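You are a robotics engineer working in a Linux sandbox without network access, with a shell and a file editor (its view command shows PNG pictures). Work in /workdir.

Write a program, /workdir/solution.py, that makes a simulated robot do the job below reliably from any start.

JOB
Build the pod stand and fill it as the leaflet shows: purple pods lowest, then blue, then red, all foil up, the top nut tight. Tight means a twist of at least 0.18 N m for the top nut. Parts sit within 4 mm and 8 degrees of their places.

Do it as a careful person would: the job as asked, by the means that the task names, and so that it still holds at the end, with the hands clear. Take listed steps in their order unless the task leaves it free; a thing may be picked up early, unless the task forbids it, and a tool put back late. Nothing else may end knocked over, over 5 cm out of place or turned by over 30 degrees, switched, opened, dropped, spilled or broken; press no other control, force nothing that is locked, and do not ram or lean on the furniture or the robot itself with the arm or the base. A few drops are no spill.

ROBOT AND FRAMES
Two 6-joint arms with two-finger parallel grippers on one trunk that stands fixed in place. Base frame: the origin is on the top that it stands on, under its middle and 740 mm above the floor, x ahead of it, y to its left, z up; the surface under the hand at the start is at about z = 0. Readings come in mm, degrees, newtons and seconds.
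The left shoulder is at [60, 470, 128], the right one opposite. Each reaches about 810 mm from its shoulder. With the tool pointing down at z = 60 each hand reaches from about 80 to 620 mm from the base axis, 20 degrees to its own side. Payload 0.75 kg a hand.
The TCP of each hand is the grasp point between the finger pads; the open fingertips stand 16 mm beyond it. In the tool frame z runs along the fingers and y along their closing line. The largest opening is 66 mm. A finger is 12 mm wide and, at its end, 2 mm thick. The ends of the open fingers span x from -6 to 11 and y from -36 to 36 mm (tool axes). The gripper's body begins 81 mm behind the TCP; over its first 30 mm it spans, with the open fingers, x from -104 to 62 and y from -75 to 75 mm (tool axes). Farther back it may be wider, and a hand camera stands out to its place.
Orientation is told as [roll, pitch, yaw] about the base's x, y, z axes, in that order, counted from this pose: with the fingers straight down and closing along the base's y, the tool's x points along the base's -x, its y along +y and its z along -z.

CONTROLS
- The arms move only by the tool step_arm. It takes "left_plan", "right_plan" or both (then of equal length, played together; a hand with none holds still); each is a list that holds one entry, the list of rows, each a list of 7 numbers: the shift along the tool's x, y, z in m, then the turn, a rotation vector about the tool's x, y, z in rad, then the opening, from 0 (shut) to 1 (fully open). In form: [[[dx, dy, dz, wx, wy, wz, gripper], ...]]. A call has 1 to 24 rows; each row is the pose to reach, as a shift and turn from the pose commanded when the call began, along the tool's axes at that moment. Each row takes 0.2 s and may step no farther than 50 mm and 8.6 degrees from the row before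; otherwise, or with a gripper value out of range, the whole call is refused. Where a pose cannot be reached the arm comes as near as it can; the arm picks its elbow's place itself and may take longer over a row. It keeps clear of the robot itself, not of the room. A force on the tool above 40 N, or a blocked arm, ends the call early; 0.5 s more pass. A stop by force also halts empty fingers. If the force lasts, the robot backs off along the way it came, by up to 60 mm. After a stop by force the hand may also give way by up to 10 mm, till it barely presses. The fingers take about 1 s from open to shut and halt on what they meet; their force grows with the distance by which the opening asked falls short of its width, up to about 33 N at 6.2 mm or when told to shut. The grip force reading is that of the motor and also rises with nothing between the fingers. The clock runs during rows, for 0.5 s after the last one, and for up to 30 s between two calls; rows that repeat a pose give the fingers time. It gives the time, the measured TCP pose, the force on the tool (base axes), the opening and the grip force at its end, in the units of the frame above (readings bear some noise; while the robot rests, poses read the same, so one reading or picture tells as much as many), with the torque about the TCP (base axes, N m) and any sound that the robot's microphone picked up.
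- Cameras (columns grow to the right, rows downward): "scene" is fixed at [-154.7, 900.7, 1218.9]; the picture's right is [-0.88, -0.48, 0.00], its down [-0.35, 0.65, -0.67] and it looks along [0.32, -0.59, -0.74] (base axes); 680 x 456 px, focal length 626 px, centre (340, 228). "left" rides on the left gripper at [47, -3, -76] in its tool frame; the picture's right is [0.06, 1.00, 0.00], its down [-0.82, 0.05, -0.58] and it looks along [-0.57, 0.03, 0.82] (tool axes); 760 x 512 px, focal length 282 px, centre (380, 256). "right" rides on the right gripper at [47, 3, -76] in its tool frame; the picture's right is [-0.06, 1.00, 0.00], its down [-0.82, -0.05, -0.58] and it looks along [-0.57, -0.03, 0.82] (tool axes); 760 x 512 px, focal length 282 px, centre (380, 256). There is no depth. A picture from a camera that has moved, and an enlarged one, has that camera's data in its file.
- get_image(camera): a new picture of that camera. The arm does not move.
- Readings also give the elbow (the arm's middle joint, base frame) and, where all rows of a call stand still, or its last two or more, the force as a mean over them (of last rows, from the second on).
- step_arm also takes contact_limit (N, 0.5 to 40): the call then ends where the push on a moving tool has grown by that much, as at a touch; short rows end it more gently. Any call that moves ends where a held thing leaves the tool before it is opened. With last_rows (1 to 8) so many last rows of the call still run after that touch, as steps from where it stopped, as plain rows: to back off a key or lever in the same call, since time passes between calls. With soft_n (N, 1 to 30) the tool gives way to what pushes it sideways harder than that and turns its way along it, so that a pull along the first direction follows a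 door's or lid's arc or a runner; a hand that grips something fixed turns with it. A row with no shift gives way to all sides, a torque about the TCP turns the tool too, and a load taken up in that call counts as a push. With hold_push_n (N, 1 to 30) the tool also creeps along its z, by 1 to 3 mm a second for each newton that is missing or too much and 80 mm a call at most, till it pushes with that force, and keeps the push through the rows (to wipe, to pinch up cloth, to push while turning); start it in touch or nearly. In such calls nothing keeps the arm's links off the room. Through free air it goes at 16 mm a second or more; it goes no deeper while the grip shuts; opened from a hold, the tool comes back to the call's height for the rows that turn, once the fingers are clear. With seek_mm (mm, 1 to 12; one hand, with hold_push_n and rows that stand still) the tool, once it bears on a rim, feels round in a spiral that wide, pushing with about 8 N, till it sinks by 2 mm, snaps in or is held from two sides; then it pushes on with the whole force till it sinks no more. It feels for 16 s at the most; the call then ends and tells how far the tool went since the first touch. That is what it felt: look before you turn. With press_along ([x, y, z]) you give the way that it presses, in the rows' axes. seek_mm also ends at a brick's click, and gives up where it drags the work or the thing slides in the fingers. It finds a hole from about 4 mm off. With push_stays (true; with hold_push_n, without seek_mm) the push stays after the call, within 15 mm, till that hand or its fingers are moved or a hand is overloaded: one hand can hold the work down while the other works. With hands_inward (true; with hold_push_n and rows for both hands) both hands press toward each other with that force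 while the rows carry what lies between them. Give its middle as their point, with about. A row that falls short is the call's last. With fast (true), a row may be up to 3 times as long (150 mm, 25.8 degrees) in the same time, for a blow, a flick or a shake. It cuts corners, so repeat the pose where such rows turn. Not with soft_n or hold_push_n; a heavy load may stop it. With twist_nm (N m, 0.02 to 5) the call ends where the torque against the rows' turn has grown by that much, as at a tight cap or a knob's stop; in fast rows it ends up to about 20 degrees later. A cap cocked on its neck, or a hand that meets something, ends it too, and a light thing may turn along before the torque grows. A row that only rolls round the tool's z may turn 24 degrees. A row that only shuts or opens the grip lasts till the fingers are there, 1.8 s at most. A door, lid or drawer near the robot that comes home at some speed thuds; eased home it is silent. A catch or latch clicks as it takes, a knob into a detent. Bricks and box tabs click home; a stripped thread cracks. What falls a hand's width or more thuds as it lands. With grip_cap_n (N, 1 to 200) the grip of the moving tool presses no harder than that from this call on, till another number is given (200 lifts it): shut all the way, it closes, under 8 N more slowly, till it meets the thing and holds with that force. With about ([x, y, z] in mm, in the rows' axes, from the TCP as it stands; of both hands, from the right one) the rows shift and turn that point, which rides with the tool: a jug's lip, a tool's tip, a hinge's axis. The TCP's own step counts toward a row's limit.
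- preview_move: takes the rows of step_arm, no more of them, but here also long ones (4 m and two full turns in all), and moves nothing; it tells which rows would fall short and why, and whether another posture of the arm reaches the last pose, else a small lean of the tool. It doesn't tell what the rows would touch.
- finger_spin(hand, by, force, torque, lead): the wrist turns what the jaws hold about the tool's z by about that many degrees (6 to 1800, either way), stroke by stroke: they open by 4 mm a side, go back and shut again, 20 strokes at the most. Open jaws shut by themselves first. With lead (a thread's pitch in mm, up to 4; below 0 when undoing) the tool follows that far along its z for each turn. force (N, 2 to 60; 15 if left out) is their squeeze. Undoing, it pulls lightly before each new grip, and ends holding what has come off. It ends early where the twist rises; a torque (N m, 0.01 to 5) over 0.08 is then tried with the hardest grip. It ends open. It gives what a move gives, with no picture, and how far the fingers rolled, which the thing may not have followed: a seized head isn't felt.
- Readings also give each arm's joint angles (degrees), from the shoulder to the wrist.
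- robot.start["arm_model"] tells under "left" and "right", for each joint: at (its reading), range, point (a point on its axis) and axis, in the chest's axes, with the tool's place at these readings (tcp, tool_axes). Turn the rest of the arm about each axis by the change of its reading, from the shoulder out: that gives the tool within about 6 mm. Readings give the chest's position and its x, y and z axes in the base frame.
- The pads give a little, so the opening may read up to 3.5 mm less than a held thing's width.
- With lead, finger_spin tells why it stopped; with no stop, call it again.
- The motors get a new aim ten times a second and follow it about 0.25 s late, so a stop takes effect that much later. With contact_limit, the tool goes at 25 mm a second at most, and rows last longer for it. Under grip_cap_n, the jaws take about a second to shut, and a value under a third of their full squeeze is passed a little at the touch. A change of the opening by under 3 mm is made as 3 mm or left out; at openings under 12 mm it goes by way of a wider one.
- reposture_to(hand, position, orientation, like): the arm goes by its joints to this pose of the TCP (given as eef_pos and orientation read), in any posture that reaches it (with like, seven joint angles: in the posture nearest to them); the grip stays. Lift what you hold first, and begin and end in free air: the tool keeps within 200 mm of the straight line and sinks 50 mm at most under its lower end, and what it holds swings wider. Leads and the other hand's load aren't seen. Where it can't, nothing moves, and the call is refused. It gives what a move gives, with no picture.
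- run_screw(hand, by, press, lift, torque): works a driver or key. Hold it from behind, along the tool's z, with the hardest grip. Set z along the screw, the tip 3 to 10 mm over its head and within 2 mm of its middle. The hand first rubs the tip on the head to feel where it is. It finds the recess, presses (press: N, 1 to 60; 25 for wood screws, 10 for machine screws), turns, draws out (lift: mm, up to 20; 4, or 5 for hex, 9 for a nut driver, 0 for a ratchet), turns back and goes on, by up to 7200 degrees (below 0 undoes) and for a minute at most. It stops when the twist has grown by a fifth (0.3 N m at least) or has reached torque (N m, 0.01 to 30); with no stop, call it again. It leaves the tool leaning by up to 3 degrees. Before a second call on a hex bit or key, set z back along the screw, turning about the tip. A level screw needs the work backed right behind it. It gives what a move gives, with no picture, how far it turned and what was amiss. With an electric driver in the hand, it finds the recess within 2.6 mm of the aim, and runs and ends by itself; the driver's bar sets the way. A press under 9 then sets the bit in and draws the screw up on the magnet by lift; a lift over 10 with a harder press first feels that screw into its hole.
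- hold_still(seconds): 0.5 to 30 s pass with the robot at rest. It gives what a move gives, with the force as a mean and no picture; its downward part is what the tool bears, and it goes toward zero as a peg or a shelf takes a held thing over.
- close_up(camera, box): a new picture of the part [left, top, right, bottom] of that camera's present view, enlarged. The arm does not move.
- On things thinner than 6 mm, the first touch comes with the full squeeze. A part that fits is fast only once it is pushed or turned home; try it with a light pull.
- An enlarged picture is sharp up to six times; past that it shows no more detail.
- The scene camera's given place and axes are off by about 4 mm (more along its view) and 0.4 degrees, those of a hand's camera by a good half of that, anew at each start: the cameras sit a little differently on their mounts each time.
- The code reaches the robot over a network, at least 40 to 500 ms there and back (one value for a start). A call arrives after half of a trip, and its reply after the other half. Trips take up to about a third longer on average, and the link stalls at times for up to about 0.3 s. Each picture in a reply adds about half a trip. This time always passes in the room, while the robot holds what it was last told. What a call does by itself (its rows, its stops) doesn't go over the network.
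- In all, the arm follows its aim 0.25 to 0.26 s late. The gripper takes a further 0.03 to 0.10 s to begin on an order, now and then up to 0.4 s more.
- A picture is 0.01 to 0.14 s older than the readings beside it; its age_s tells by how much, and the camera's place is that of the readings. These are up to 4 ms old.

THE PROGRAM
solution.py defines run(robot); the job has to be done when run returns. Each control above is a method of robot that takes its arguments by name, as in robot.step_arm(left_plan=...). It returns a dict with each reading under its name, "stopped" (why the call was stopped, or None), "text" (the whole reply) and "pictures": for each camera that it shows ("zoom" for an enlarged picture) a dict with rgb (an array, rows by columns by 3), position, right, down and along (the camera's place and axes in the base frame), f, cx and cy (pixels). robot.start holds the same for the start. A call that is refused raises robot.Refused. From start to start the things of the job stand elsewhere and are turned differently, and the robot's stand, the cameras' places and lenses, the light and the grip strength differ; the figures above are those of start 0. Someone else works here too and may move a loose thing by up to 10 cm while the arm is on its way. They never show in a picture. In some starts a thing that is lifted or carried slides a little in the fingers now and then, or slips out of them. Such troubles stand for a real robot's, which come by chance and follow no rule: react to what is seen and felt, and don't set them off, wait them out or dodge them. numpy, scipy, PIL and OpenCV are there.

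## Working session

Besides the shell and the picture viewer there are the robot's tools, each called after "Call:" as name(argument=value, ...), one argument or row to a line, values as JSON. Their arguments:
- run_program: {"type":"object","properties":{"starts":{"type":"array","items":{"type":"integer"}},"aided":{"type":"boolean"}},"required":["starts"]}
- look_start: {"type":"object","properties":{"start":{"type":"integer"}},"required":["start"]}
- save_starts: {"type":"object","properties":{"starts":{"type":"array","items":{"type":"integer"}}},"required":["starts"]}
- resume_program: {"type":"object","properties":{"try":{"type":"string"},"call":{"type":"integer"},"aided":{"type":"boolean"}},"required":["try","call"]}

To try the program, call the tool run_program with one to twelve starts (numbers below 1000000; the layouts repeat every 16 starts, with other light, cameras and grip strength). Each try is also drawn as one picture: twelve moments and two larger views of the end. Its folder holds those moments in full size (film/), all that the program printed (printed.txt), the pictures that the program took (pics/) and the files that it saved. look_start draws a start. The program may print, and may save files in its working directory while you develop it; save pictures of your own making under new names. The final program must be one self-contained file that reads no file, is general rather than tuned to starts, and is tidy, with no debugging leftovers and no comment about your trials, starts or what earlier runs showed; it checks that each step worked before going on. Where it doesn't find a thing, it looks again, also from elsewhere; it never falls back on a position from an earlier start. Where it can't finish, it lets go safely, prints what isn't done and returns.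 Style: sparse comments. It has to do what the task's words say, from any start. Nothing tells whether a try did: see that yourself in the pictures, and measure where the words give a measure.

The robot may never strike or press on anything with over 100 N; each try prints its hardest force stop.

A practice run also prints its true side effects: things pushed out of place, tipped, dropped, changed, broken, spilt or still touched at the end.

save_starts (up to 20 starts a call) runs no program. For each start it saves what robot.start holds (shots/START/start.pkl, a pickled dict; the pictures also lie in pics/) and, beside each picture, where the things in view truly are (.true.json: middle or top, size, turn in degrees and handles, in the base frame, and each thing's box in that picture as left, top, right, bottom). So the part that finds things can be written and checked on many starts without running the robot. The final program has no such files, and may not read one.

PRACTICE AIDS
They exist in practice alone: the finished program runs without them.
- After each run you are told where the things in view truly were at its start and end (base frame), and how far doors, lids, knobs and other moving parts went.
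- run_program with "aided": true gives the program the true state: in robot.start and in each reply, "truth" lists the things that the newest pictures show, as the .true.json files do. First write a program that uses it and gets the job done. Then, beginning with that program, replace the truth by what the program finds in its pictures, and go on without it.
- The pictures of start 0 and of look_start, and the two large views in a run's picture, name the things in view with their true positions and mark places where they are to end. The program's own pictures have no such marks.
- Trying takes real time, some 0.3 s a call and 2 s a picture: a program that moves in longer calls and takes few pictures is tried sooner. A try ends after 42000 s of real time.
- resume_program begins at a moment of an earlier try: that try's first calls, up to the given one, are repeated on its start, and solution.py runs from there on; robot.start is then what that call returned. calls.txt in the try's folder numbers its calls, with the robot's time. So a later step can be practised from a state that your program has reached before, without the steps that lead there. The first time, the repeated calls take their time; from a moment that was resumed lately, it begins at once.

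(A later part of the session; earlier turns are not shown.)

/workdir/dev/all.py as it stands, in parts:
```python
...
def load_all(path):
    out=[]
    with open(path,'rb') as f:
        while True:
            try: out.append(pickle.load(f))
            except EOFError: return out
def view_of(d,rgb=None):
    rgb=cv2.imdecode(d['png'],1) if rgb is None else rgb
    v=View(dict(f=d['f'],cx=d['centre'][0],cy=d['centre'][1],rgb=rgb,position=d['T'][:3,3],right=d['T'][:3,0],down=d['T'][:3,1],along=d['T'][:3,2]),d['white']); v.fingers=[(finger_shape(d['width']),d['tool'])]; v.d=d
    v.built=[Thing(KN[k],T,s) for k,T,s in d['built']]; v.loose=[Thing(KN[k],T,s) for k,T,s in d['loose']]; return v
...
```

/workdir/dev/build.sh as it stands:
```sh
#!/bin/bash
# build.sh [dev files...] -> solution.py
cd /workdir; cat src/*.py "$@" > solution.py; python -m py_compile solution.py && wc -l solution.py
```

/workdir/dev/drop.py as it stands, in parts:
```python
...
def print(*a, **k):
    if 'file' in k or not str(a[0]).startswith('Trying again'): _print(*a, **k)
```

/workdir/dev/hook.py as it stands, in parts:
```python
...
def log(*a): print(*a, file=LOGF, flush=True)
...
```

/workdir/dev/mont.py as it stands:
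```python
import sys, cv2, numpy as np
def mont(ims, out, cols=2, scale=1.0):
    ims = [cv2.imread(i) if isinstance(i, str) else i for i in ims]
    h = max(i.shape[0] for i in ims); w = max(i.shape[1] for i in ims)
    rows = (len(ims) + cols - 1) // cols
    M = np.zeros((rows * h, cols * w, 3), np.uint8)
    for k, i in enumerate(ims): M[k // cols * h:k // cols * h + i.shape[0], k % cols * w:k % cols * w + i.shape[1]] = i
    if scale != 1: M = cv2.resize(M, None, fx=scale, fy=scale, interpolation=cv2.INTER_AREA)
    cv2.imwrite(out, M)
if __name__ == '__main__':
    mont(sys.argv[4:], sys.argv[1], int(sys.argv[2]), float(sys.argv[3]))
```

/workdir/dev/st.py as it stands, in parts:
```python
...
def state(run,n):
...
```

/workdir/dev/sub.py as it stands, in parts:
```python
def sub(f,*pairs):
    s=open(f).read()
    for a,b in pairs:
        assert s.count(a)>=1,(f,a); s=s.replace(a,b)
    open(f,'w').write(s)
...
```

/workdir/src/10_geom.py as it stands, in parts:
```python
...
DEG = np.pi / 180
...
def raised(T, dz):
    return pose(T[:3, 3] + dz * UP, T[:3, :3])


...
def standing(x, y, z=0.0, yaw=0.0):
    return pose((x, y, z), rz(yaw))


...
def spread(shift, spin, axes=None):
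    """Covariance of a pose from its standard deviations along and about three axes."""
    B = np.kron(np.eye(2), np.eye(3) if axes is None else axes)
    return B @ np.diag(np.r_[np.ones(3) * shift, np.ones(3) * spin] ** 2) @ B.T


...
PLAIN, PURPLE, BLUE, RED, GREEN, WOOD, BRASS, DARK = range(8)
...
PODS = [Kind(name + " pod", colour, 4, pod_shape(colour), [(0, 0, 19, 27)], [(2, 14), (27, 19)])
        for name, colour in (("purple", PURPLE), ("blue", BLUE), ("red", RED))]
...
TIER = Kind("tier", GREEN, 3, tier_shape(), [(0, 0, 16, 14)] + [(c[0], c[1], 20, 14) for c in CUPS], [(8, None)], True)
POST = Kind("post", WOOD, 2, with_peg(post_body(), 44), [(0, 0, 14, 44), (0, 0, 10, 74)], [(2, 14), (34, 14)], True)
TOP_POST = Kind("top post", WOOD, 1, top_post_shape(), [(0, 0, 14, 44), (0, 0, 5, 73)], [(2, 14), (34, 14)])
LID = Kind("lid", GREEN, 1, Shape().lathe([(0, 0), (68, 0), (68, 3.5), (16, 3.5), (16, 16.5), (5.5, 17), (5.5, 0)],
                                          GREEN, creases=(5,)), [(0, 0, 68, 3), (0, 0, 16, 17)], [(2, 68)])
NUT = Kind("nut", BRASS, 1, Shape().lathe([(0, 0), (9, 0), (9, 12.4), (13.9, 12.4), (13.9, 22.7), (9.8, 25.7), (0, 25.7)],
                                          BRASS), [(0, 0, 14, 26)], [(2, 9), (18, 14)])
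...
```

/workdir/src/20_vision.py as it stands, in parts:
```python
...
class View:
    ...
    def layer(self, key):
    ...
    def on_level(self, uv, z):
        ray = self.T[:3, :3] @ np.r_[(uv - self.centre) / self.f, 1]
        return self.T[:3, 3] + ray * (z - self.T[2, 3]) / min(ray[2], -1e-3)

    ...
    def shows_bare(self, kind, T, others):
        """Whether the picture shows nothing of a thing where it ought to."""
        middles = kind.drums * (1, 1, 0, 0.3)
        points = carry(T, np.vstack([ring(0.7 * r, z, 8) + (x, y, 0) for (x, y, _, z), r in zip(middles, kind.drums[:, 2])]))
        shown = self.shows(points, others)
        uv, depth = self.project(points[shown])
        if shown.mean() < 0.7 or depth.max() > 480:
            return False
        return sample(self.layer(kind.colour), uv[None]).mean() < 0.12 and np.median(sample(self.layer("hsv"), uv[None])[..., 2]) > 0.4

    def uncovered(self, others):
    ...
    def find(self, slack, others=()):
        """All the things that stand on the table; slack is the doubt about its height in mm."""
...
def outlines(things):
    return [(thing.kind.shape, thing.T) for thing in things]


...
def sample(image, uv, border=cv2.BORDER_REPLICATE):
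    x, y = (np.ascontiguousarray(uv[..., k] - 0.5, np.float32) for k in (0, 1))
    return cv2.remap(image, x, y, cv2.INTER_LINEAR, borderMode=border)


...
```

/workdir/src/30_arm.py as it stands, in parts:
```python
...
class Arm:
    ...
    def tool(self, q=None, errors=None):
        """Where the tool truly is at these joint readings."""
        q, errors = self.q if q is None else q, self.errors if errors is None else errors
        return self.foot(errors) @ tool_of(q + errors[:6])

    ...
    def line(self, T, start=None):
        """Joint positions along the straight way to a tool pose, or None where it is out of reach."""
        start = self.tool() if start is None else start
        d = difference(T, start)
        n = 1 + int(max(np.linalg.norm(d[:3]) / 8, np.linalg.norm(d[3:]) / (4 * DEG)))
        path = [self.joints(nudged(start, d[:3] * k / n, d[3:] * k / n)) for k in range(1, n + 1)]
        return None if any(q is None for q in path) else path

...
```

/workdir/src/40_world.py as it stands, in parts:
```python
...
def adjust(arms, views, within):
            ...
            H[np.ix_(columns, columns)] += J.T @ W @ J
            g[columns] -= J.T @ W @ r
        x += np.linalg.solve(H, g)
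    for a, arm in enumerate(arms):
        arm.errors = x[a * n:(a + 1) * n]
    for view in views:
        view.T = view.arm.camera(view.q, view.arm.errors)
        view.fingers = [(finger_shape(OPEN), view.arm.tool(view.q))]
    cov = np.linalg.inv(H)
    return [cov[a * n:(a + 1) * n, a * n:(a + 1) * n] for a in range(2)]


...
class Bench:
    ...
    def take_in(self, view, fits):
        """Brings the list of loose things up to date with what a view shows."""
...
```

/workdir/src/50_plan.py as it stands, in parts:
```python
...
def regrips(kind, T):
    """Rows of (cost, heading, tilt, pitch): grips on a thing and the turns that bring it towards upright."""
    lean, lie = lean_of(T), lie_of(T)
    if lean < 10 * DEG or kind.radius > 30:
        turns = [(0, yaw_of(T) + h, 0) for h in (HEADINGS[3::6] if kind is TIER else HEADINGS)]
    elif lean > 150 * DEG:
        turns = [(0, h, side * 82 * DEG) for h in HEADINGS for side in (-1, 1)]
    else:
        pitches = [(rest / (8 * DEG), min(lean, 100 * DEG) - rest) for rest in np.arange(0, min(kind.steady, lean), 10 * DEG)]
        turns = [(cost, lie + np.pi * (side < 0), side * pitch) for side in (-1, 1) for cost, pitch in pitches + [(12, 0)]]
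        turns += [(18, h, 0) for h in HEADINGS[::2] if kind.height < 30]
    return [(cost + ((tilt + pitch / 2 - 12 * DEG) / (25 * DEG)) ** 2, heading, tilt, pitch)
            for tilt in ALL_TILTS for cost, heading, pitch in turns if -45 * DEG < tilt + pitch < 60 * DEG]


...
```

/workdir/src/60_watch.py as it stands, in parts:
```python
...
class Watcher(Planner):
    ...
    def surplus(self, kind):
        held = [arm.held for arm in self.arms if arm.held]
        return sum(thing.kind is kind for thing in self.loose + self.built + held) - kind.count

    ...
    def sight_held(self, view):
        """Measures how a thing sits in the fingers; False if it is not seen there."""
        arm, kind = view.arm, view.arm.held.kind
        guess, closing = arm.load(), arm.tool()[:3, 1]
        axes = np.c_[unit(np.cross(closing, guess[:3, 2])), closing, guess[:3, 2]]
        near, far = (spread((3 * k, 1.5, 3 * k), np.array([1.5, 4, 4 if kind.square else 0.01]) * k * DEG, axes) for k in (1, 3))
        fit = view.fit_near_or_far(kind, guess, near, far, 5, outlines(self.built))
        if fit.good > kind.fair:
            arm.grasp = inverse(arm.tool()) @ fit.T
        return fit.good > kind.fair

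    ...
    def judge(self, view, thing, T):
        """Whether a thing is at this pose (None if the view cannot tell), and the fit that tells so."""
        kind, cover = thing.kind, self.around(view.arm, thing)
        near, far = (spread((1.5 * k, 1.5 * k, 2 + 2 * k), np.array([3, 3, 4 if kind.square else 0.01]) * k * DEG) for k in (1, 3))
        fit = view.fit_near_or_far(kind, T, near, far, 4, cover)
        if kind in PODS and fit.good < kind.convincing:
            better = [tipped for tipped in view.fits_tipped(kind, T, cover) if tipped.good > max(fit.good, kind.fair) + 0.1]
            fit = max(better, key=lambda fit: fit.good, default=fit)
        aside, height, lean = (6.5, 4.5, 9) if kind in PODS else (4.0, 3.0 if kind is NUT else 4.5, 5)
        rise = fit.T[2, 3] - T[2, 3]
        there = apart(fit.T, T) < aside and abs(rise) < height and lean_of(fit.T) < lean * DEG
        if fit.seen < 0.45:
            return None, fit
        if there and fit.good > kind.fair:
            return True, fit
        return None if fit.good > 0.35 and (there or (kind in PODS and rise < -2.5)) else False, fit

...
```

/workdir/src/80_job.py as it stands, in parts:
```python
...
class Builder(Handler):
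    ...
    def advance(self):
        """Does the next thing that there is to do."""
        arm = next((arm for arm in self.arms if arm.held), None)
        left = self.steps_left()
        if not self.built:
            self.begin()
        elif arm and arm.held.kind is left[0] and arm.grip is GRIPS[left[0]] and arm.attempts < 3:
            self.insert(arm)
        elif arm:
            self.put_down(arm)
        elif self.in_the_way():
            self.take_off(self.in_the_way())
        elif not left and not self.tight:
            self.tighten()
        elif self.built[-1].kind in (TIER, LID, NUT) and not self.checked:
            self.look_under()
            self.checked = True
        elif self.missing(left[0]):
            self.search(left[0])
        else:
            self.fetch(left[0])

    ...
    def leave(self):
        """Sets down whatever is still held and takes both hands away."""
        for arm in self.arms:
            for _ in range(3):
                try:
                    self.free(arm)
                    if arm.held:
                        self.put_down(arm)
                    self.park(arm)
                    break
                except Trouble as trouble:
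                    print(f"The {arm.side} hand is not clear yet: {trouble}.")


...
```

```bash
cd /workdir && for s in 13 1 3; do echo "-- $s $(grep -c 'nut None' runs/047_start$s/log.txt) $(grep -c 'roof None' runs/047_start$s/log.txt) $(grep -c 'stud None' runs/047_start$s/log.txt) of $(grep -c '^FIN #' runs/047_start$s/log.txt)"; grep '^FIN' runs/047_start$s/log.txt | head -3; done; python - <<'EOF'
exec(open('/workdir/dev/all.py').read())
V=[d for d in load_all('/workdir/runs/029_start0/views.pkl') if d['f']>400]
for d in V[:3]+V[-3:]:
    v=view_of(d); c=v.on_level(v.size/2,225)
    print(d['n'],d['side'],d['f']/282,len(d['truth']),d['T'][:3,3],c,d['caller'])
EOF
grep -l 'look(.*14' dev/*.py; grep -h 'look(.*14' dev/e*.py dev/tq*.py
```

```text
-- 13 90 90 90 of 90
FIN #676 stroke -105.0 tq 0.15 hand -103.2 M -0.03 nut None roof None stud None w 26.9
FIN #681 grip_nut 65.8 tq None hand -37.2 M -0.02 nut None roof None stud None w 43.8
FIN #687 stroke -60.0 tq 0.33 hand -97.3 M 0.30 nut None roof None stud None w 26.9
-- 1 88 88 88 of 88
FIN #707 stroke -105.0 tq 0.15 hand -90.9 M -0.01 nut None roof None stud None w 26.8
FIN #712 grip_nut 68.4 tq None hand -22.4 M -0.10 nut None roof None stud None w 43.7
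FIN #716 stroke -60.0 tq 0.33 hand -82.0 M 0.34 nut None roof None stud None w 26.8
-- 3 84 84 79 of 84
FIN #737 stroke -105.0 tq 0.15 hand -88.2 M -0.02 nut None roof None stud 169.0 w 26.6
FIN #742 grip_nut 65.7 tq None hand -22.7 M -0.08 nut None roof None stud 174.0 w 43.6
FIN #746 stroke -60.0 tq 0.33 hand -63.1 M 0.24 nut None roof None stud 163.0 w 26.6
591 left 13.854609929078014 13 [255.78  21.89 268.07] [353.71  23.49 225.  ] ['truth_yaws', 'play', 'set_fingers', 'stroke', 'main']
594 left 13.854609929078014 14 [328.1  104.19 267.8 ] [340.67   8.38 225.  ] ['truth_yaws', 'play', 'lead', 'stroke', 'main']
598 left 14.09113475177305 14 [328.1  104.6  268.01] [340.76   8.51 225.  ] ['truth_yaws', 'play', 'set_fingers', 'stroke', 'main']
738 left 13.854609929078014 13 [257.02  32.37 268.61] [352.01  20.88 225.  ] ['truth_yaws', 'play', 'lead', 'stroke', 'main']
741 left 13.854609929078014 13 [257.02  32.16 268.6 ] [352.18  20.94 225.  ] ['truth_yaws', 'play', 'set_fingers', 'stroke', 'main']
746 left 13.854609929078014 13 [233.77  36.49 335.73] [344.83  21.77 225.  ] ['truth_yaws', 'play', 'set_fingers', 'withdraw', 'main']
dev/e2.py
dev/fin.py
dev/r.py
        look('right', [147, -270, 80], 80, 45, 'toppost')
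        look('left', [146, 290, 60], -90, 35, 'tier')
```

```bash
cd /workdir && cat > dev/finplot.py <<'EOF'
import sys,re,numpy as np,cv2
W=520;H=460; ims=[]
for run in sys.argv[1:]:
    L=open(f'/workdir/runs/{run}/log.txt').read().split('\n'); rows=[]; probe=None
    for l in L:
        if l.startswith('FIN probe'): probe=len(rows)
        m=re.match(r'FIN #(\d+) (\S+) (\S+) tq (\S+) hand (\S+) M (\S+) nut (\S+) roof (\S+) stud (\S+)',l)
        if m: rows.append((m[1],m[2],float(m[3]),m[4],float(m[5]),float(m[6]),m[9]))
    rel=np.degrees(np.unwrap(np.radians([-r[4] for r in rows]))); rel-=rel[probe]
    print(run)
    for r,a in zip(rows[:probe+1],rel): print('  ',r)
    im=np.full((H,W,3),255,np.uint8); P=lambda a,m:(int(270+a*5),int(230-m*370))
    for m in np.arange(-.5,.61,.1): cv2.line(im,P(-50,m),P(50,m),(220,220,220)); cv2.putText(im,'%.1f'%m,(0,P(0,m)[1]),0,.4,(0,0,0))
    for a in range(-40,41,10): cv2.line(im,P(a,-1),P(a,1),(220,220,220)); cv2.putText(im,str(a),(P(a,0)[0],H-5),0,.4,(0,0,0))
    for i in range(probe+1,len(rows)):
        col=(0,0,255) if rows[i][2]<0 else (255,0,0) if i<probe+20 else (0,160,0)
        cv2.line(im,P(rel[i-1],rows[i-1][5]),P(rel[i],rows[i][5]),col,1,cv2.LINE_AA); cv2.circle(im,P(rel[i],rows[i][5]),2,col,-1)
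    cv2.putText(im,run,(40,20),0,.6,(0,0,0)); ims.append(im)
cv2.imwrite('/tmp/a.png',np.hstack(ims))
EOF
rm -f /tmp/a.png; python dev/finplot.py 047_start13 047_start1 047_start3; for s in 13 1 3; do grep 'set_fingers w 26' runs/047_start$s/log.txt | tail -1; done
```

```text
047_start13
   ('676', 'stroke', -105.0, '0.15', -103.2, -0.03, 'None')
   ('681', 'grip_nut', 65.8, 'None', -37.2, -0.02, 'None')
   ('687', 'stroke', -60.0, '0.33', -97.3, 0.3, 'None')
   ('690', 'grip_nut', 60.2, 'None', -37.4, 0.0, 'None')
   ('695', 'stroke', -60.0, '0.26', -66.7, 0.18, 'None')
   ('698', 'stroke', 20.0, 'None', -46.9, -0.09, 'None')
   ('700', 'stroke', -5.0, 'None', -51.8, 0.05, 'None')
   ('706', 'grip_nut', -15.7, 'None', -67.5, 0.05, 'None')
   ('711', 'square_up', 2.5, 'None', -65.3, -0.07, 'None')
   ('714', 'square_up', 2.5, 'None', -63.1, -0.04, 'None')
   ('717', 'square_up', -3.0, 'None', -65.9, 0.07, 'None')
   ('738', 'grip_nut', -15.1, 'None', 52.7, 0.07, 'None')
047_start1
   ('707', 'stroke', -105.0, '0.15', -90.9, -0.01, 'None')
   ('712', 'grip_nut', 68.4, 'None', -22.4, -0.1, 'None')
   ('716', 'stroke', -60.0, '0.33', -82.0, 0.34, 'None')
   ('719', 'grip_nut', 59.9, 'None', -22.6, -0.1, 'None')
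   ('722', 'stroke', -60.0, '0.26', -82.1, 0.31, 'None')
   ('725', 'grip_nut', 59.9, 'None', -22.7, -0.12, 'None')
   ('729', 'stroke', -60.0, '0.2', -37.7, 0.09, 'None')
   ('732', 'stroke', 20.0, 'None', -17.9, -0.12, 'None')
   ('734', 'stroke', -5.0, 'None', -22.9, 0.13, 'None')
   ('759', 'grip_nut', -15.2, 'None', 37.3, 0.08, 'None')
047_start3
   ('737', 'stroke', -105.0, '0.15', -88.2, -0.02, '169.0')
   ('742', 'grip_nut', 65.7, 'None', -22.7, -0.08, '174.0')
   ('746', 'stroke', -60.0, '0.33', -63.1, 0.24, '163.0')
   ('749', 'stroke', 20.0, 'None', -43.0, -0.05, '-176.0')
   ('751', 'stroke', -5.0, 'None', -48.0, 0.09, '179.0')
   ('773', 'grip_nut', -15.1, 'None', 52.6, 0.06, 'None')
  #740 set_fingers w 26.9 gf 20.3 F [-1.7 -5.7  0.5] M [10. -4.  4.]
  #760 set_fingers w 26.8 gf 20.6 F [-2.4 -7.4 -0.6] M [ 1. -2.  1.]
  #776 set_fingers w 26.6 gf 28.4 F [-0.3 -1.1 -0.5] M [ 5.  1. -2.]
```

View /tmp/a.png

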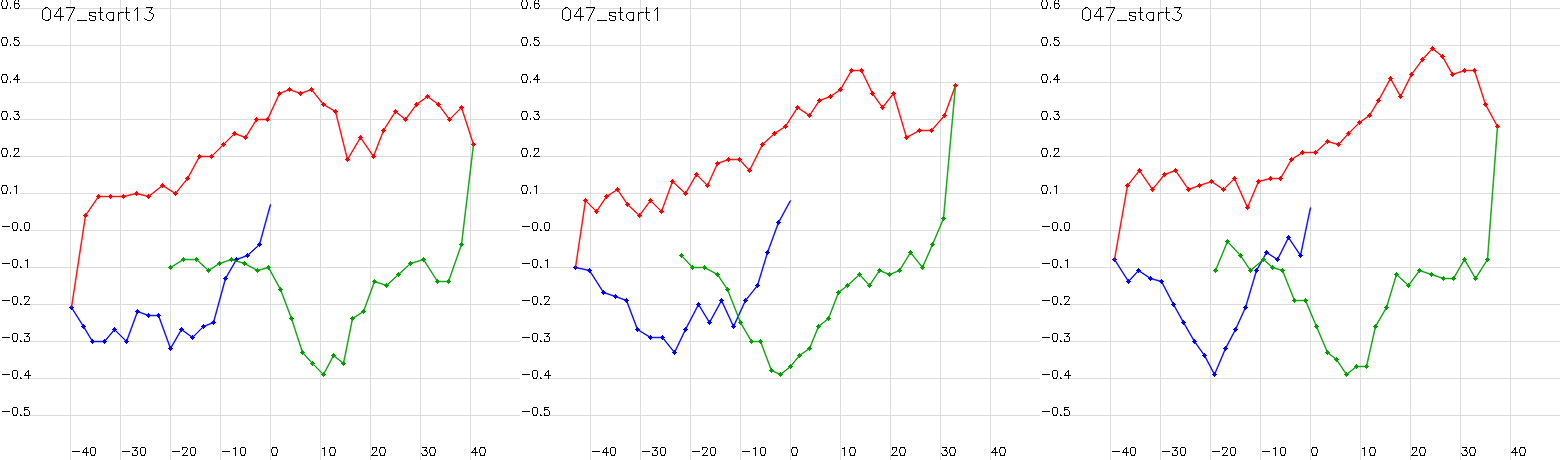

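```bash
cd /workdir; cp -r src bak/src_ctx8a; dev/build.sh; python - <<'EOF'
import ast,re,collections
s=open('solution.py').read(); t=ast.parse(s)
words=collections.Counter(re.findall(r'[A-Za-z_]\w*',re.sub(r'""".*?"""|#.*?\n','',s,flags=re.S)))
names=set()
for n in ast.walk(t):
    if isinstance(n,(ast.FunctionDef,ast.ClassDef)): names.add(n.name)
    if isinstance(n,ast.Attribute) and isinstance(n.ctx,ast.Store): names.add(n.attr)
    if isinstance(n,ast.alias): names.add(n.asname or n.name)
for n in t.body:
    if isinstance(n,ast.Assign):
        names|={x.id for tg in n.targets for x in ast.walk(tg) if isinstance(x,ast.Name)}
print('once:',[n for n in names if words[n]<2])
loads={n.attr for n in ast.walk(t) if isinstance(n,ast.Attribute) and isinstance(n.ctx,ast.Load)}
print('attrs never read:',{n.attr for n in ast.walk(t) if isinstance(n,ast.Attribute) and isinstance(n.ctx,ast.Store)}-loads)
for f in ast.walk(t):
    if isinstance(f,ast.FunctionDef):
        st={x.id for x in ast.walk(f) if isinstance(x,ast.Name) and isinstance(x.ctx,ast.Store)}|{a.arg for a in f.args.args}
        ld={x.id for x in ast.walk(f) if isinstance(x,ast.Name) and isinstance(x.ctx,ast.Load)}
        u=st-ld-{'_','self'}
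        if u: print(f.name,u)
print('long',[(i+1,len(l)) for i,l in enumerate(s.split('\n')) if len(l)>125])
print(len(re.findall('#',s)),'comments',len(re.findall('"""',s))//2,'docstrings')
EOF
grep -n '#' solution.py | grep -v '# ----' | cut -c1-190; grep -n 'start=\|adjust(\|print(' solution.py | cut -c1-140; sed -n 108,250p src/10_geom.py
```

```text
2051 solution.py
once: []
attrs never read: set()
footprints {'score'}
long [(514, 135), (1220, 126), (1459, 129), (1516, 131), (1597, 127)]
28 comments 98 docstrings
290:        self.drums = np.array(drums, float)  # upright cylinders (x, y, radius, top) that enclose it
295:        self.steady = (33 if colour in (PURPLE, BLUE, RED) else 15) * DEG  # let go at less lean, it rocks upright
296:        # the shares of its outline that a true fit bears out at least, and that a false fit does not reach
335:# hue, its tolerance, least saturation and least chroma, once the table has been made white
627:# how far the joint zeros, the foot's place and lean and the camera's mount may be from what is read
652:        self.extra = np.zeros((6, 2))  # added to the sag and to the drag
688:        self.attempts = 0  # to seat the held thing
896:# tool poses (x, y, z, heading, tilt) of the right arm that show its half of the table; mirrored for the left
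901:RAIL_ENDS = np.array([(0, 64, -89, 46), (0, -64, -89, 46)], float)  # the robot keeps these farther from its body
1028:        self.gone = []  # things as they were last thought to be
1029:        self.tried = []  # the grips tried since the stand last changed
1373:THREAD = 7.3  # the nut slides down the stud until it is this high above the lid
1796:        if kind not in PODS:  # so that the stand is not under load when the fingers open
1818:SNUG, TIGHT = 0.15, (0.33, 0.26, 0.2)  # twists in N m that end a stroke
1819:PLAY = 3 * DEG  # of a part on its square peg, to either side
1820:UNWIND = (20 * DEG, -5 * DEG)  # turns that centre the square pegs in their play once the nut is tight
1825:    checked = False  # whether the covered pods have been looked at since the stand last changed
1968:        if kind is LID:  # it will hide the stand from the hand that holds it
438:    def fit(self, kind, guess, prior, within, others=(), start=None):
806:    def line(self, T, start=None):
814:    def glide(self, T, stride=16.0, start=None, **options):
852:def adjust(arms, views, within):
1114:                adjust(self.arms, views, within)
2023:                print(f"Trying again: {trouble}.")
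2039:                    print(f"The {arm.side} hand is not clear yet: {trouble}.")
2046:        print("The stand is built and filled, and its nut is tight.")
2050:        print(f"Stopped: {trouble}. Not done: {', '.join(left)}.")


def heading_of(H):
    return np.arctan2(-H[0, 1], H[1, 1])


def spread(shift, spin, axes=None):
    """Covariance of a pose from its standard deviations along and about three axes."""
    B = np.kron(np.eye(2), np.eye(3) if axes is None else axes)
    return B @ np.diag(np.r_[np.ones(3) * shift, np.ones(3) * spin] ** 2) @ B.T


# ---------------------------------------------------------------- shapes

class Shape:
    """The edges that a thing shows and the convex solids that hide what is behind it."""

    def __init__(self):
        self.solids, self.corners, self.cones, self.edges = [], [], [], []
        self.table = None
        self.middle, self.radius = np.zeros(3), 0.0

    def hull(self, points):
        points = np.array(points, float)
        planes = np.unique(ConvexHull(points).equations.round(4), axis=0)
        middle = points.mean(0)
        radius = np.linalg.norm(points - middle, axis=1).max()
        self.solids.append((planes[:, :3], -planes[:, 3] - 0.06, middle, radius))
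        self.corners.append(points)
        corners = np.vstack(self.corners)
        self.middle = (corners.min(0) + corners.max(0)) / 2
        self.radius = np.linalg.norm(corners - self.middle, axis=1).max()
        return self

    def _edge(self, points, tangents, face_a, face_b, length, crease, colour):
        n = len(points)
        vectors = [np.broadcast_to(v, (n, 3)) for v in (points, tangents, face_a, face_b)]
        self.edges.append(np.column_stack(vectors + [np.full(n, v) for v in (length, crease, colour)]))

    def _line(self, a, b, face_a, face_b, crease, colour):
        length = np.linalg.norm(b - a)
        n = max(2, int(length / 1.5))
        points = a + (np.arange(1, n + 1) / (n + 1))[:, None] * (b - a)
        self._edge(points, unit(b - a), face_a, face_b, length / n, crease, colour)

    def lathe(self, profile, colour, at=(0, 0), creases=(), skip=()):
        """A round body; the profile (radius, z) runs from the foot up the outside and inwards."""
        profile = np.array(profile, float)
        origin = np.array([at[0], at[1], 0.0])
        along = unit(np.diff(profile, axis=0))
        normals = np.c_[along[:, 1], -along[:, 0]]
        for i in range(1, len(profile) - 1):
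            r, z = profile[i]
            if i not in skip and (along[i - 1] @ normals[i] > 0 or i in creases):
                n = int(24 + 2 * r)
                out = ring(1, 0, n)
                a, b = (k[0] * out + k[1] * UP for k in normals[i - 1:i + 1])
                self._edge(origin + ring(r, z, n), np.cross(UP, out), a, b, 2 * np.pi * r / n, i in creases, colour)
        for (r0, z0), (r1, z1) in zip(profile, profile[1:]):
            if z1 > z0 + (r1 < r0):
                self.hull(origin + np.vstack([ring(r0, z0, 24), ring(r1, z1, 24)]))
            if z1 > z0 + 3.5:
                self.cones.append((origin, r0, z0, r1, z1, colour))
        return self

    def block(self, levels, colour, at=(0, 0), yaw=0.0, creases=()):
        """A four-sided body; levels are (half length, half width, z) from the foot up."""
        T = standing(at[0], at[1], 0, yaw)
        rims = [carry(T, [(a, -b, z), (a, b, z), (-a, b, z), (-a, -b, z)]) for a, b, z in levels]
        sides = [unit(np.cross(np.roll(A, -1, 0) - A, B - A)) for A, B in zip(rims, rims[1:])]
        faces = [np.tile(-UP, (4, 1))] + sides + [np.tile(UP, (4, 1))]
        for k in range(4):
            self._line(rims[0][k], rims[1][k], sides[0][k], sides[0][k - 1], False, colour)
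            for i, rim in enumerate(rims):
                self._line(rim[k - 1], rim[k], faces[i][k - 1], faces[i + 1][k - 1], i in creases, colour)
        return self.hull(np.vstack(rims))

    def square_hole(self, half, z, face):
        for k in range(4):
            a, b = carry(standing(0, 0, z, k * QUARTER), [(half, -half, 0), (half, half, 0)])
            self._line(a, b, face, face, True, PLAIN)
        return self

    def outline(self, eye):
        """Rows of (point, tangent, outward direction, length, colour) that can be seen from eye."""
        if self.table is None:
            self.table = np.vstack(self.edges)
        t = self.table
        front_a, front_b = (((eye - t[:, :3]) * t[:, k:k + 3]).sum(1) > 0 for k in (6, 9))
        rim = front_a != front_b
        rows = np.column_stack([t[:, :6], t[:, 6:9] + t[:, 9:12], t[:, 12], np.where(rim, t[:, 14], PLAIN)])
        rows = [rows[rim | (front_a & (t[:, 13] > 0))]]
        for origin, r0, z0, r1, z1, colour in self.cones:
            v = eye - origin
            k = (r0 + (r1 - r0) * (v[2] - z0) / (z1 - z0)) / max(np.hypot(v[0], v[1]), 1e-6)
            n = int((z1 - z0) / 1.5)
            for side in (-1, 1) if abs(k) < 1 else ():
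                out = rz(np.arctan2(v[1], v[0]) + side * np.arccos(k))[:, 0]
                a, b = origin + r0 * out + z0 * UP, origin + r1 * out + z1 * UP
                points = a + (np.arange(1, n + 1) / (n + 1))[:, None] * (b - a)
                rows.append(np.column_stack([points, np.tile(np.r_[unit(b - a), out, 1.5, colour], (n, 1))]))
        rows = np.vstack(rows)
        rays = unit(rows[:, :3] - eye)
        aside = unit(np.cross(rays, rows[:, 3:6]))
        beyond = rows[:, :3] + aside * np.sign((aside * rows[:, 6:9]).sum(1))[:, None] * 2 + 100 * rays
        hidden, backed = self.hides(eye, np.vstack([rows[:, :3], beyond])).reshape(2, -1)
        rows[backed, 10] = PLAIN
        return rows[~hidden]

    def hides(self, eye, points):
        hidden = np.zeros(len(points), bool)
        rays = points - eye
        directions = unit(rays)
        for normals, offsets, middle, radius in self.solids:
            w = middle - eye
            near = np.flatnonzero((w @ w - (directions @ w) ** 2 < radius ** 2) & ~hidden)
            if len(near):
                rate = rays[near] @ normals.T
                t = (offsets - normals @ eye) / np.where(np.abs(rate) < 1e-9, 1e-9, rate)
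                hidden[near] = np.where(rate < 0, t, 0).max(1) < np.where(rate >= 0, t, 1).min(1)
        return hidden


class Assembly:
    """Several things that are fitted to a picture as one."""

    def __init__(self, members):
        self.shape, self.members = self, members
        middles = np.array([carry(T, shape.middle) for shape, T in members])
        self.middle = middles.mean(0)
        self.radius = (np.linalg.norm(middles - self.middle, axis=1) + [shape.radius for shape, _ in members]).max()

    def outline(self, eye):
        parts = []
        for shape, T in self.members:
            rows = shape.outline(carry(inverse(T), eye))
            turned = [rows[:, k:k + 3] @ T[:3, :3].T for k in (3, 6)]
            parts.append(np.column_stack([carry(T, rows[:, :3]), *turned, rows[:, 9:]]))
        rows = np.vstack(parts)
        for shape, T in self.members:
            rows = rows[~shape.hides(carry(inverse(T), eye), carry(inverse(T), rows[:, :3]))]
        return rows
```

```bash
cd /workdir && python - <<'EOF'
exec(open('dev/sub.py').read())
sub('src/10_geom.py', (", creases=(), skip=()):", ", creases=()):"),
    ("if i not in skip and (along[i - 1] @ normals[i] > 0 or i in creases):", "if along[i - 1] @ normals[i] > 0 or i in creases:"),
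    ("            turned = [rows[:, k:k + 3]", "            directions = [rows[:, k:k + 3]"), ("*turned, rows", "*directions, rows"))
sub('src/20_vision.py', ('''        return sample(self.layer(kind.colour), uv[None]).mean() < 0.12 and np.median(sample(self.layer("hsv"), uv[None])[..., 2]) > 0.4
''','''        paint, hsv = (sample(self.layer(key), uv[None]) for key in (kind.colour, "hsv"))
        return paint.mean() < 0.12 and np.median(hsv[..., 2]) > 0.4
'''))
sub('src/30_arm.py', ("def line(self, T, start=None):", "def line(self, T):"),
    ("        start = self.tool() if start is None else start\n", "        start = self.tool()\n"),
    ("stride=16.0, start=None, **options):\n        path = self.line(T, start)", "stride=16.0, **options):\n        path = self.line(T)"))
sub('src/40_world.py', ('''    cov = np.linalg.inv(H)
    return [cov[a * n:(a + 1) * n, a * n:(a + 1) * n] for a in range(2)]
''', ''))
sub('src/50_plan.py', ('''        pitches = [(rest / (8 * DEG), min(lean, 100 * DEG) - rest) for rest in np.arange(0, min(kind.steady, lean), 10 * DEG)]
''','''        rests = np.arange(0, min(kind.steady, lean), 10 * DEG)
        pitches = [(rest / (8 * DEG), min(lean, 100 * DEG) - rest) for rest in rests]
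'''))
sub('src/60_watch.py', ('''        near, far = (spread((3 * k, 1.5, 3 * k), np.array([1.5, 4, 4 if kind.square else 0.01]) * k * DEG, axes) for k in (1, 3))
''','''        spin = np.array([1.5, 4, 4 if kind.square else 0.01]) * DEG
        near, far = (spread((3 * k, 1.5, 3 * k), spin * k, axes) for k in (1, 3))
'''), ('''        near, far = (spread((1.5 * k, 1.5 * k, 2 + 2 * k), np.array([3, 3, 4 if kind.square else 0.01]) * k * DEG) for k in (1, 3))
''','''        spin = np.array([3, 3, 4 if kind.square else 0.01]) * DEG
        near, far = (spread((1.5 * k, 1.5 * k, 2 + 2 * k), spin * k) for k in (1, 3))
'''))
sub('src/80_job.py', ("elif self.built[-1].kind in (TIER, LID, NUT) and not self.checked:", "elif (not left or self.built[-1].kind in (TIER, LID)) and not self.checked:"),
    ('''    except Trouble as trouble:
        left = [f"place''','''    except Exception as trouble:
        left = [f"place'''))
EOF
dev/build.sh; grep -c 'dev hooks\|open(\|pickle\|truth' solution.py; awk 'length>125' solution.py | wc -l; tail -62 solution.py; python - <<'EOF'
exec(open('/workdir/dev/st.py').read())
b=state('045_start32',160); a=b.arms[1]
print(len(a.line(raised(a.tool(),20))), b.surplus(POST), b.surplus(TOP_POST))
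d=[d for d in load_all('/workdir/runs/045_start32/views.pkl') if d['n']==267][0]; v=view_of(d); b.loose,b.built=v.loose,v.built
b.take_in(v,v.find(3,outlines(b.built))); print([(t.kind.name,t.T[:2,3].round()) for t in b.loose if t.kind.colour==WOOD])
print(v.shows_bare(PODS[0],standing(*v.on_level(v.size/2+(100,-100),0)),[]))
EOF
cp solution.py bak/final_a.py; md5sum solution.py
```

```text
2053 solution.py
0
1
        elif arm:
            self.put_down(arm)
        elif self.in_the_way():
            self.take_off(self.in_the_way())
        elif not left and not self.tight:
            self.tighten()
        elif (not left or self.built[-1].kind in (TIER, LID)) and not self.checked:
            self.look_under()
            self.checked = True
        elif self.missing(left[0]):
            self.search(left[0])
        else:
            self.fetch(left[0])

    def recover(self):
        for arm in self.arms:
            self.free(arm)
        if self.built:
            self.inspect()

    def build(self):
        trouble, moves, failures, setbacks = None, 0, 0, 0
        while not (self.tight and self.checked):
            if moves > 30 or failures > 8 or setbacks > 40:
                raise trouble or Trouble("the work does not get on")
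            size, moves = len(self.built), moves + 1
            try:
                if trouble:
                    self.recover()
                trouble = None
                self.advance()
            except Trouble as new:
                trouble, failures = new, failures + 1
                print(f"Trying again: {trouble}.")
            if len(self.built) != size:
                moves, failures, setbacks = 0, 0, setbacks + (len(self.built) < size)
                self.tried, self.tight, self.checked = [], False, False

    def leave(self):
        """Sets down whatever is still held and takes both hands away."""
        for arm in self.arms:
            for _ in range(3):
                try:
                    self.free(arm)
                    if arm.held:
                        self.put_down(arm)
                    self.park(arm)
                    break
                except Trouble as trouble:
                    print(f"The {arm.side} hand is not clear yet: {trouble}.")


def run(robot):
    builder = Builder(robot)
    try:
        builder.build()
        print("The stand is built and filled, and its nut is tight.")
    except Exception as trouble:
        left = [f"place a {kind.name}" for kind in builder.steps_left()]
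        left.append("check the covered pods" if builder.tight else "tighten the nut")
        print(f"Stopped: {trouble}. Not done: {', '.join(left)}.")
    builder.leave()
3 -1 1
[('top post', array([444.,  72.])), ('post', array([ 382., -189.]))]
True
23444a405c78a6946f24d72301c6119c  solution.py
```

```bash
cd /workdir && md5sum solution.py bak/final_a.py && wc -l solution.py && python3 -c "import ast;ast.parse(open('solution.py').read());print('ok')"
```

```text
23444a405c78a6946f24d72301c6119c  solution.py
23444a405c78a6946f24d72301c6119c  bak/final_a.py
2053 solution.py
ok
```

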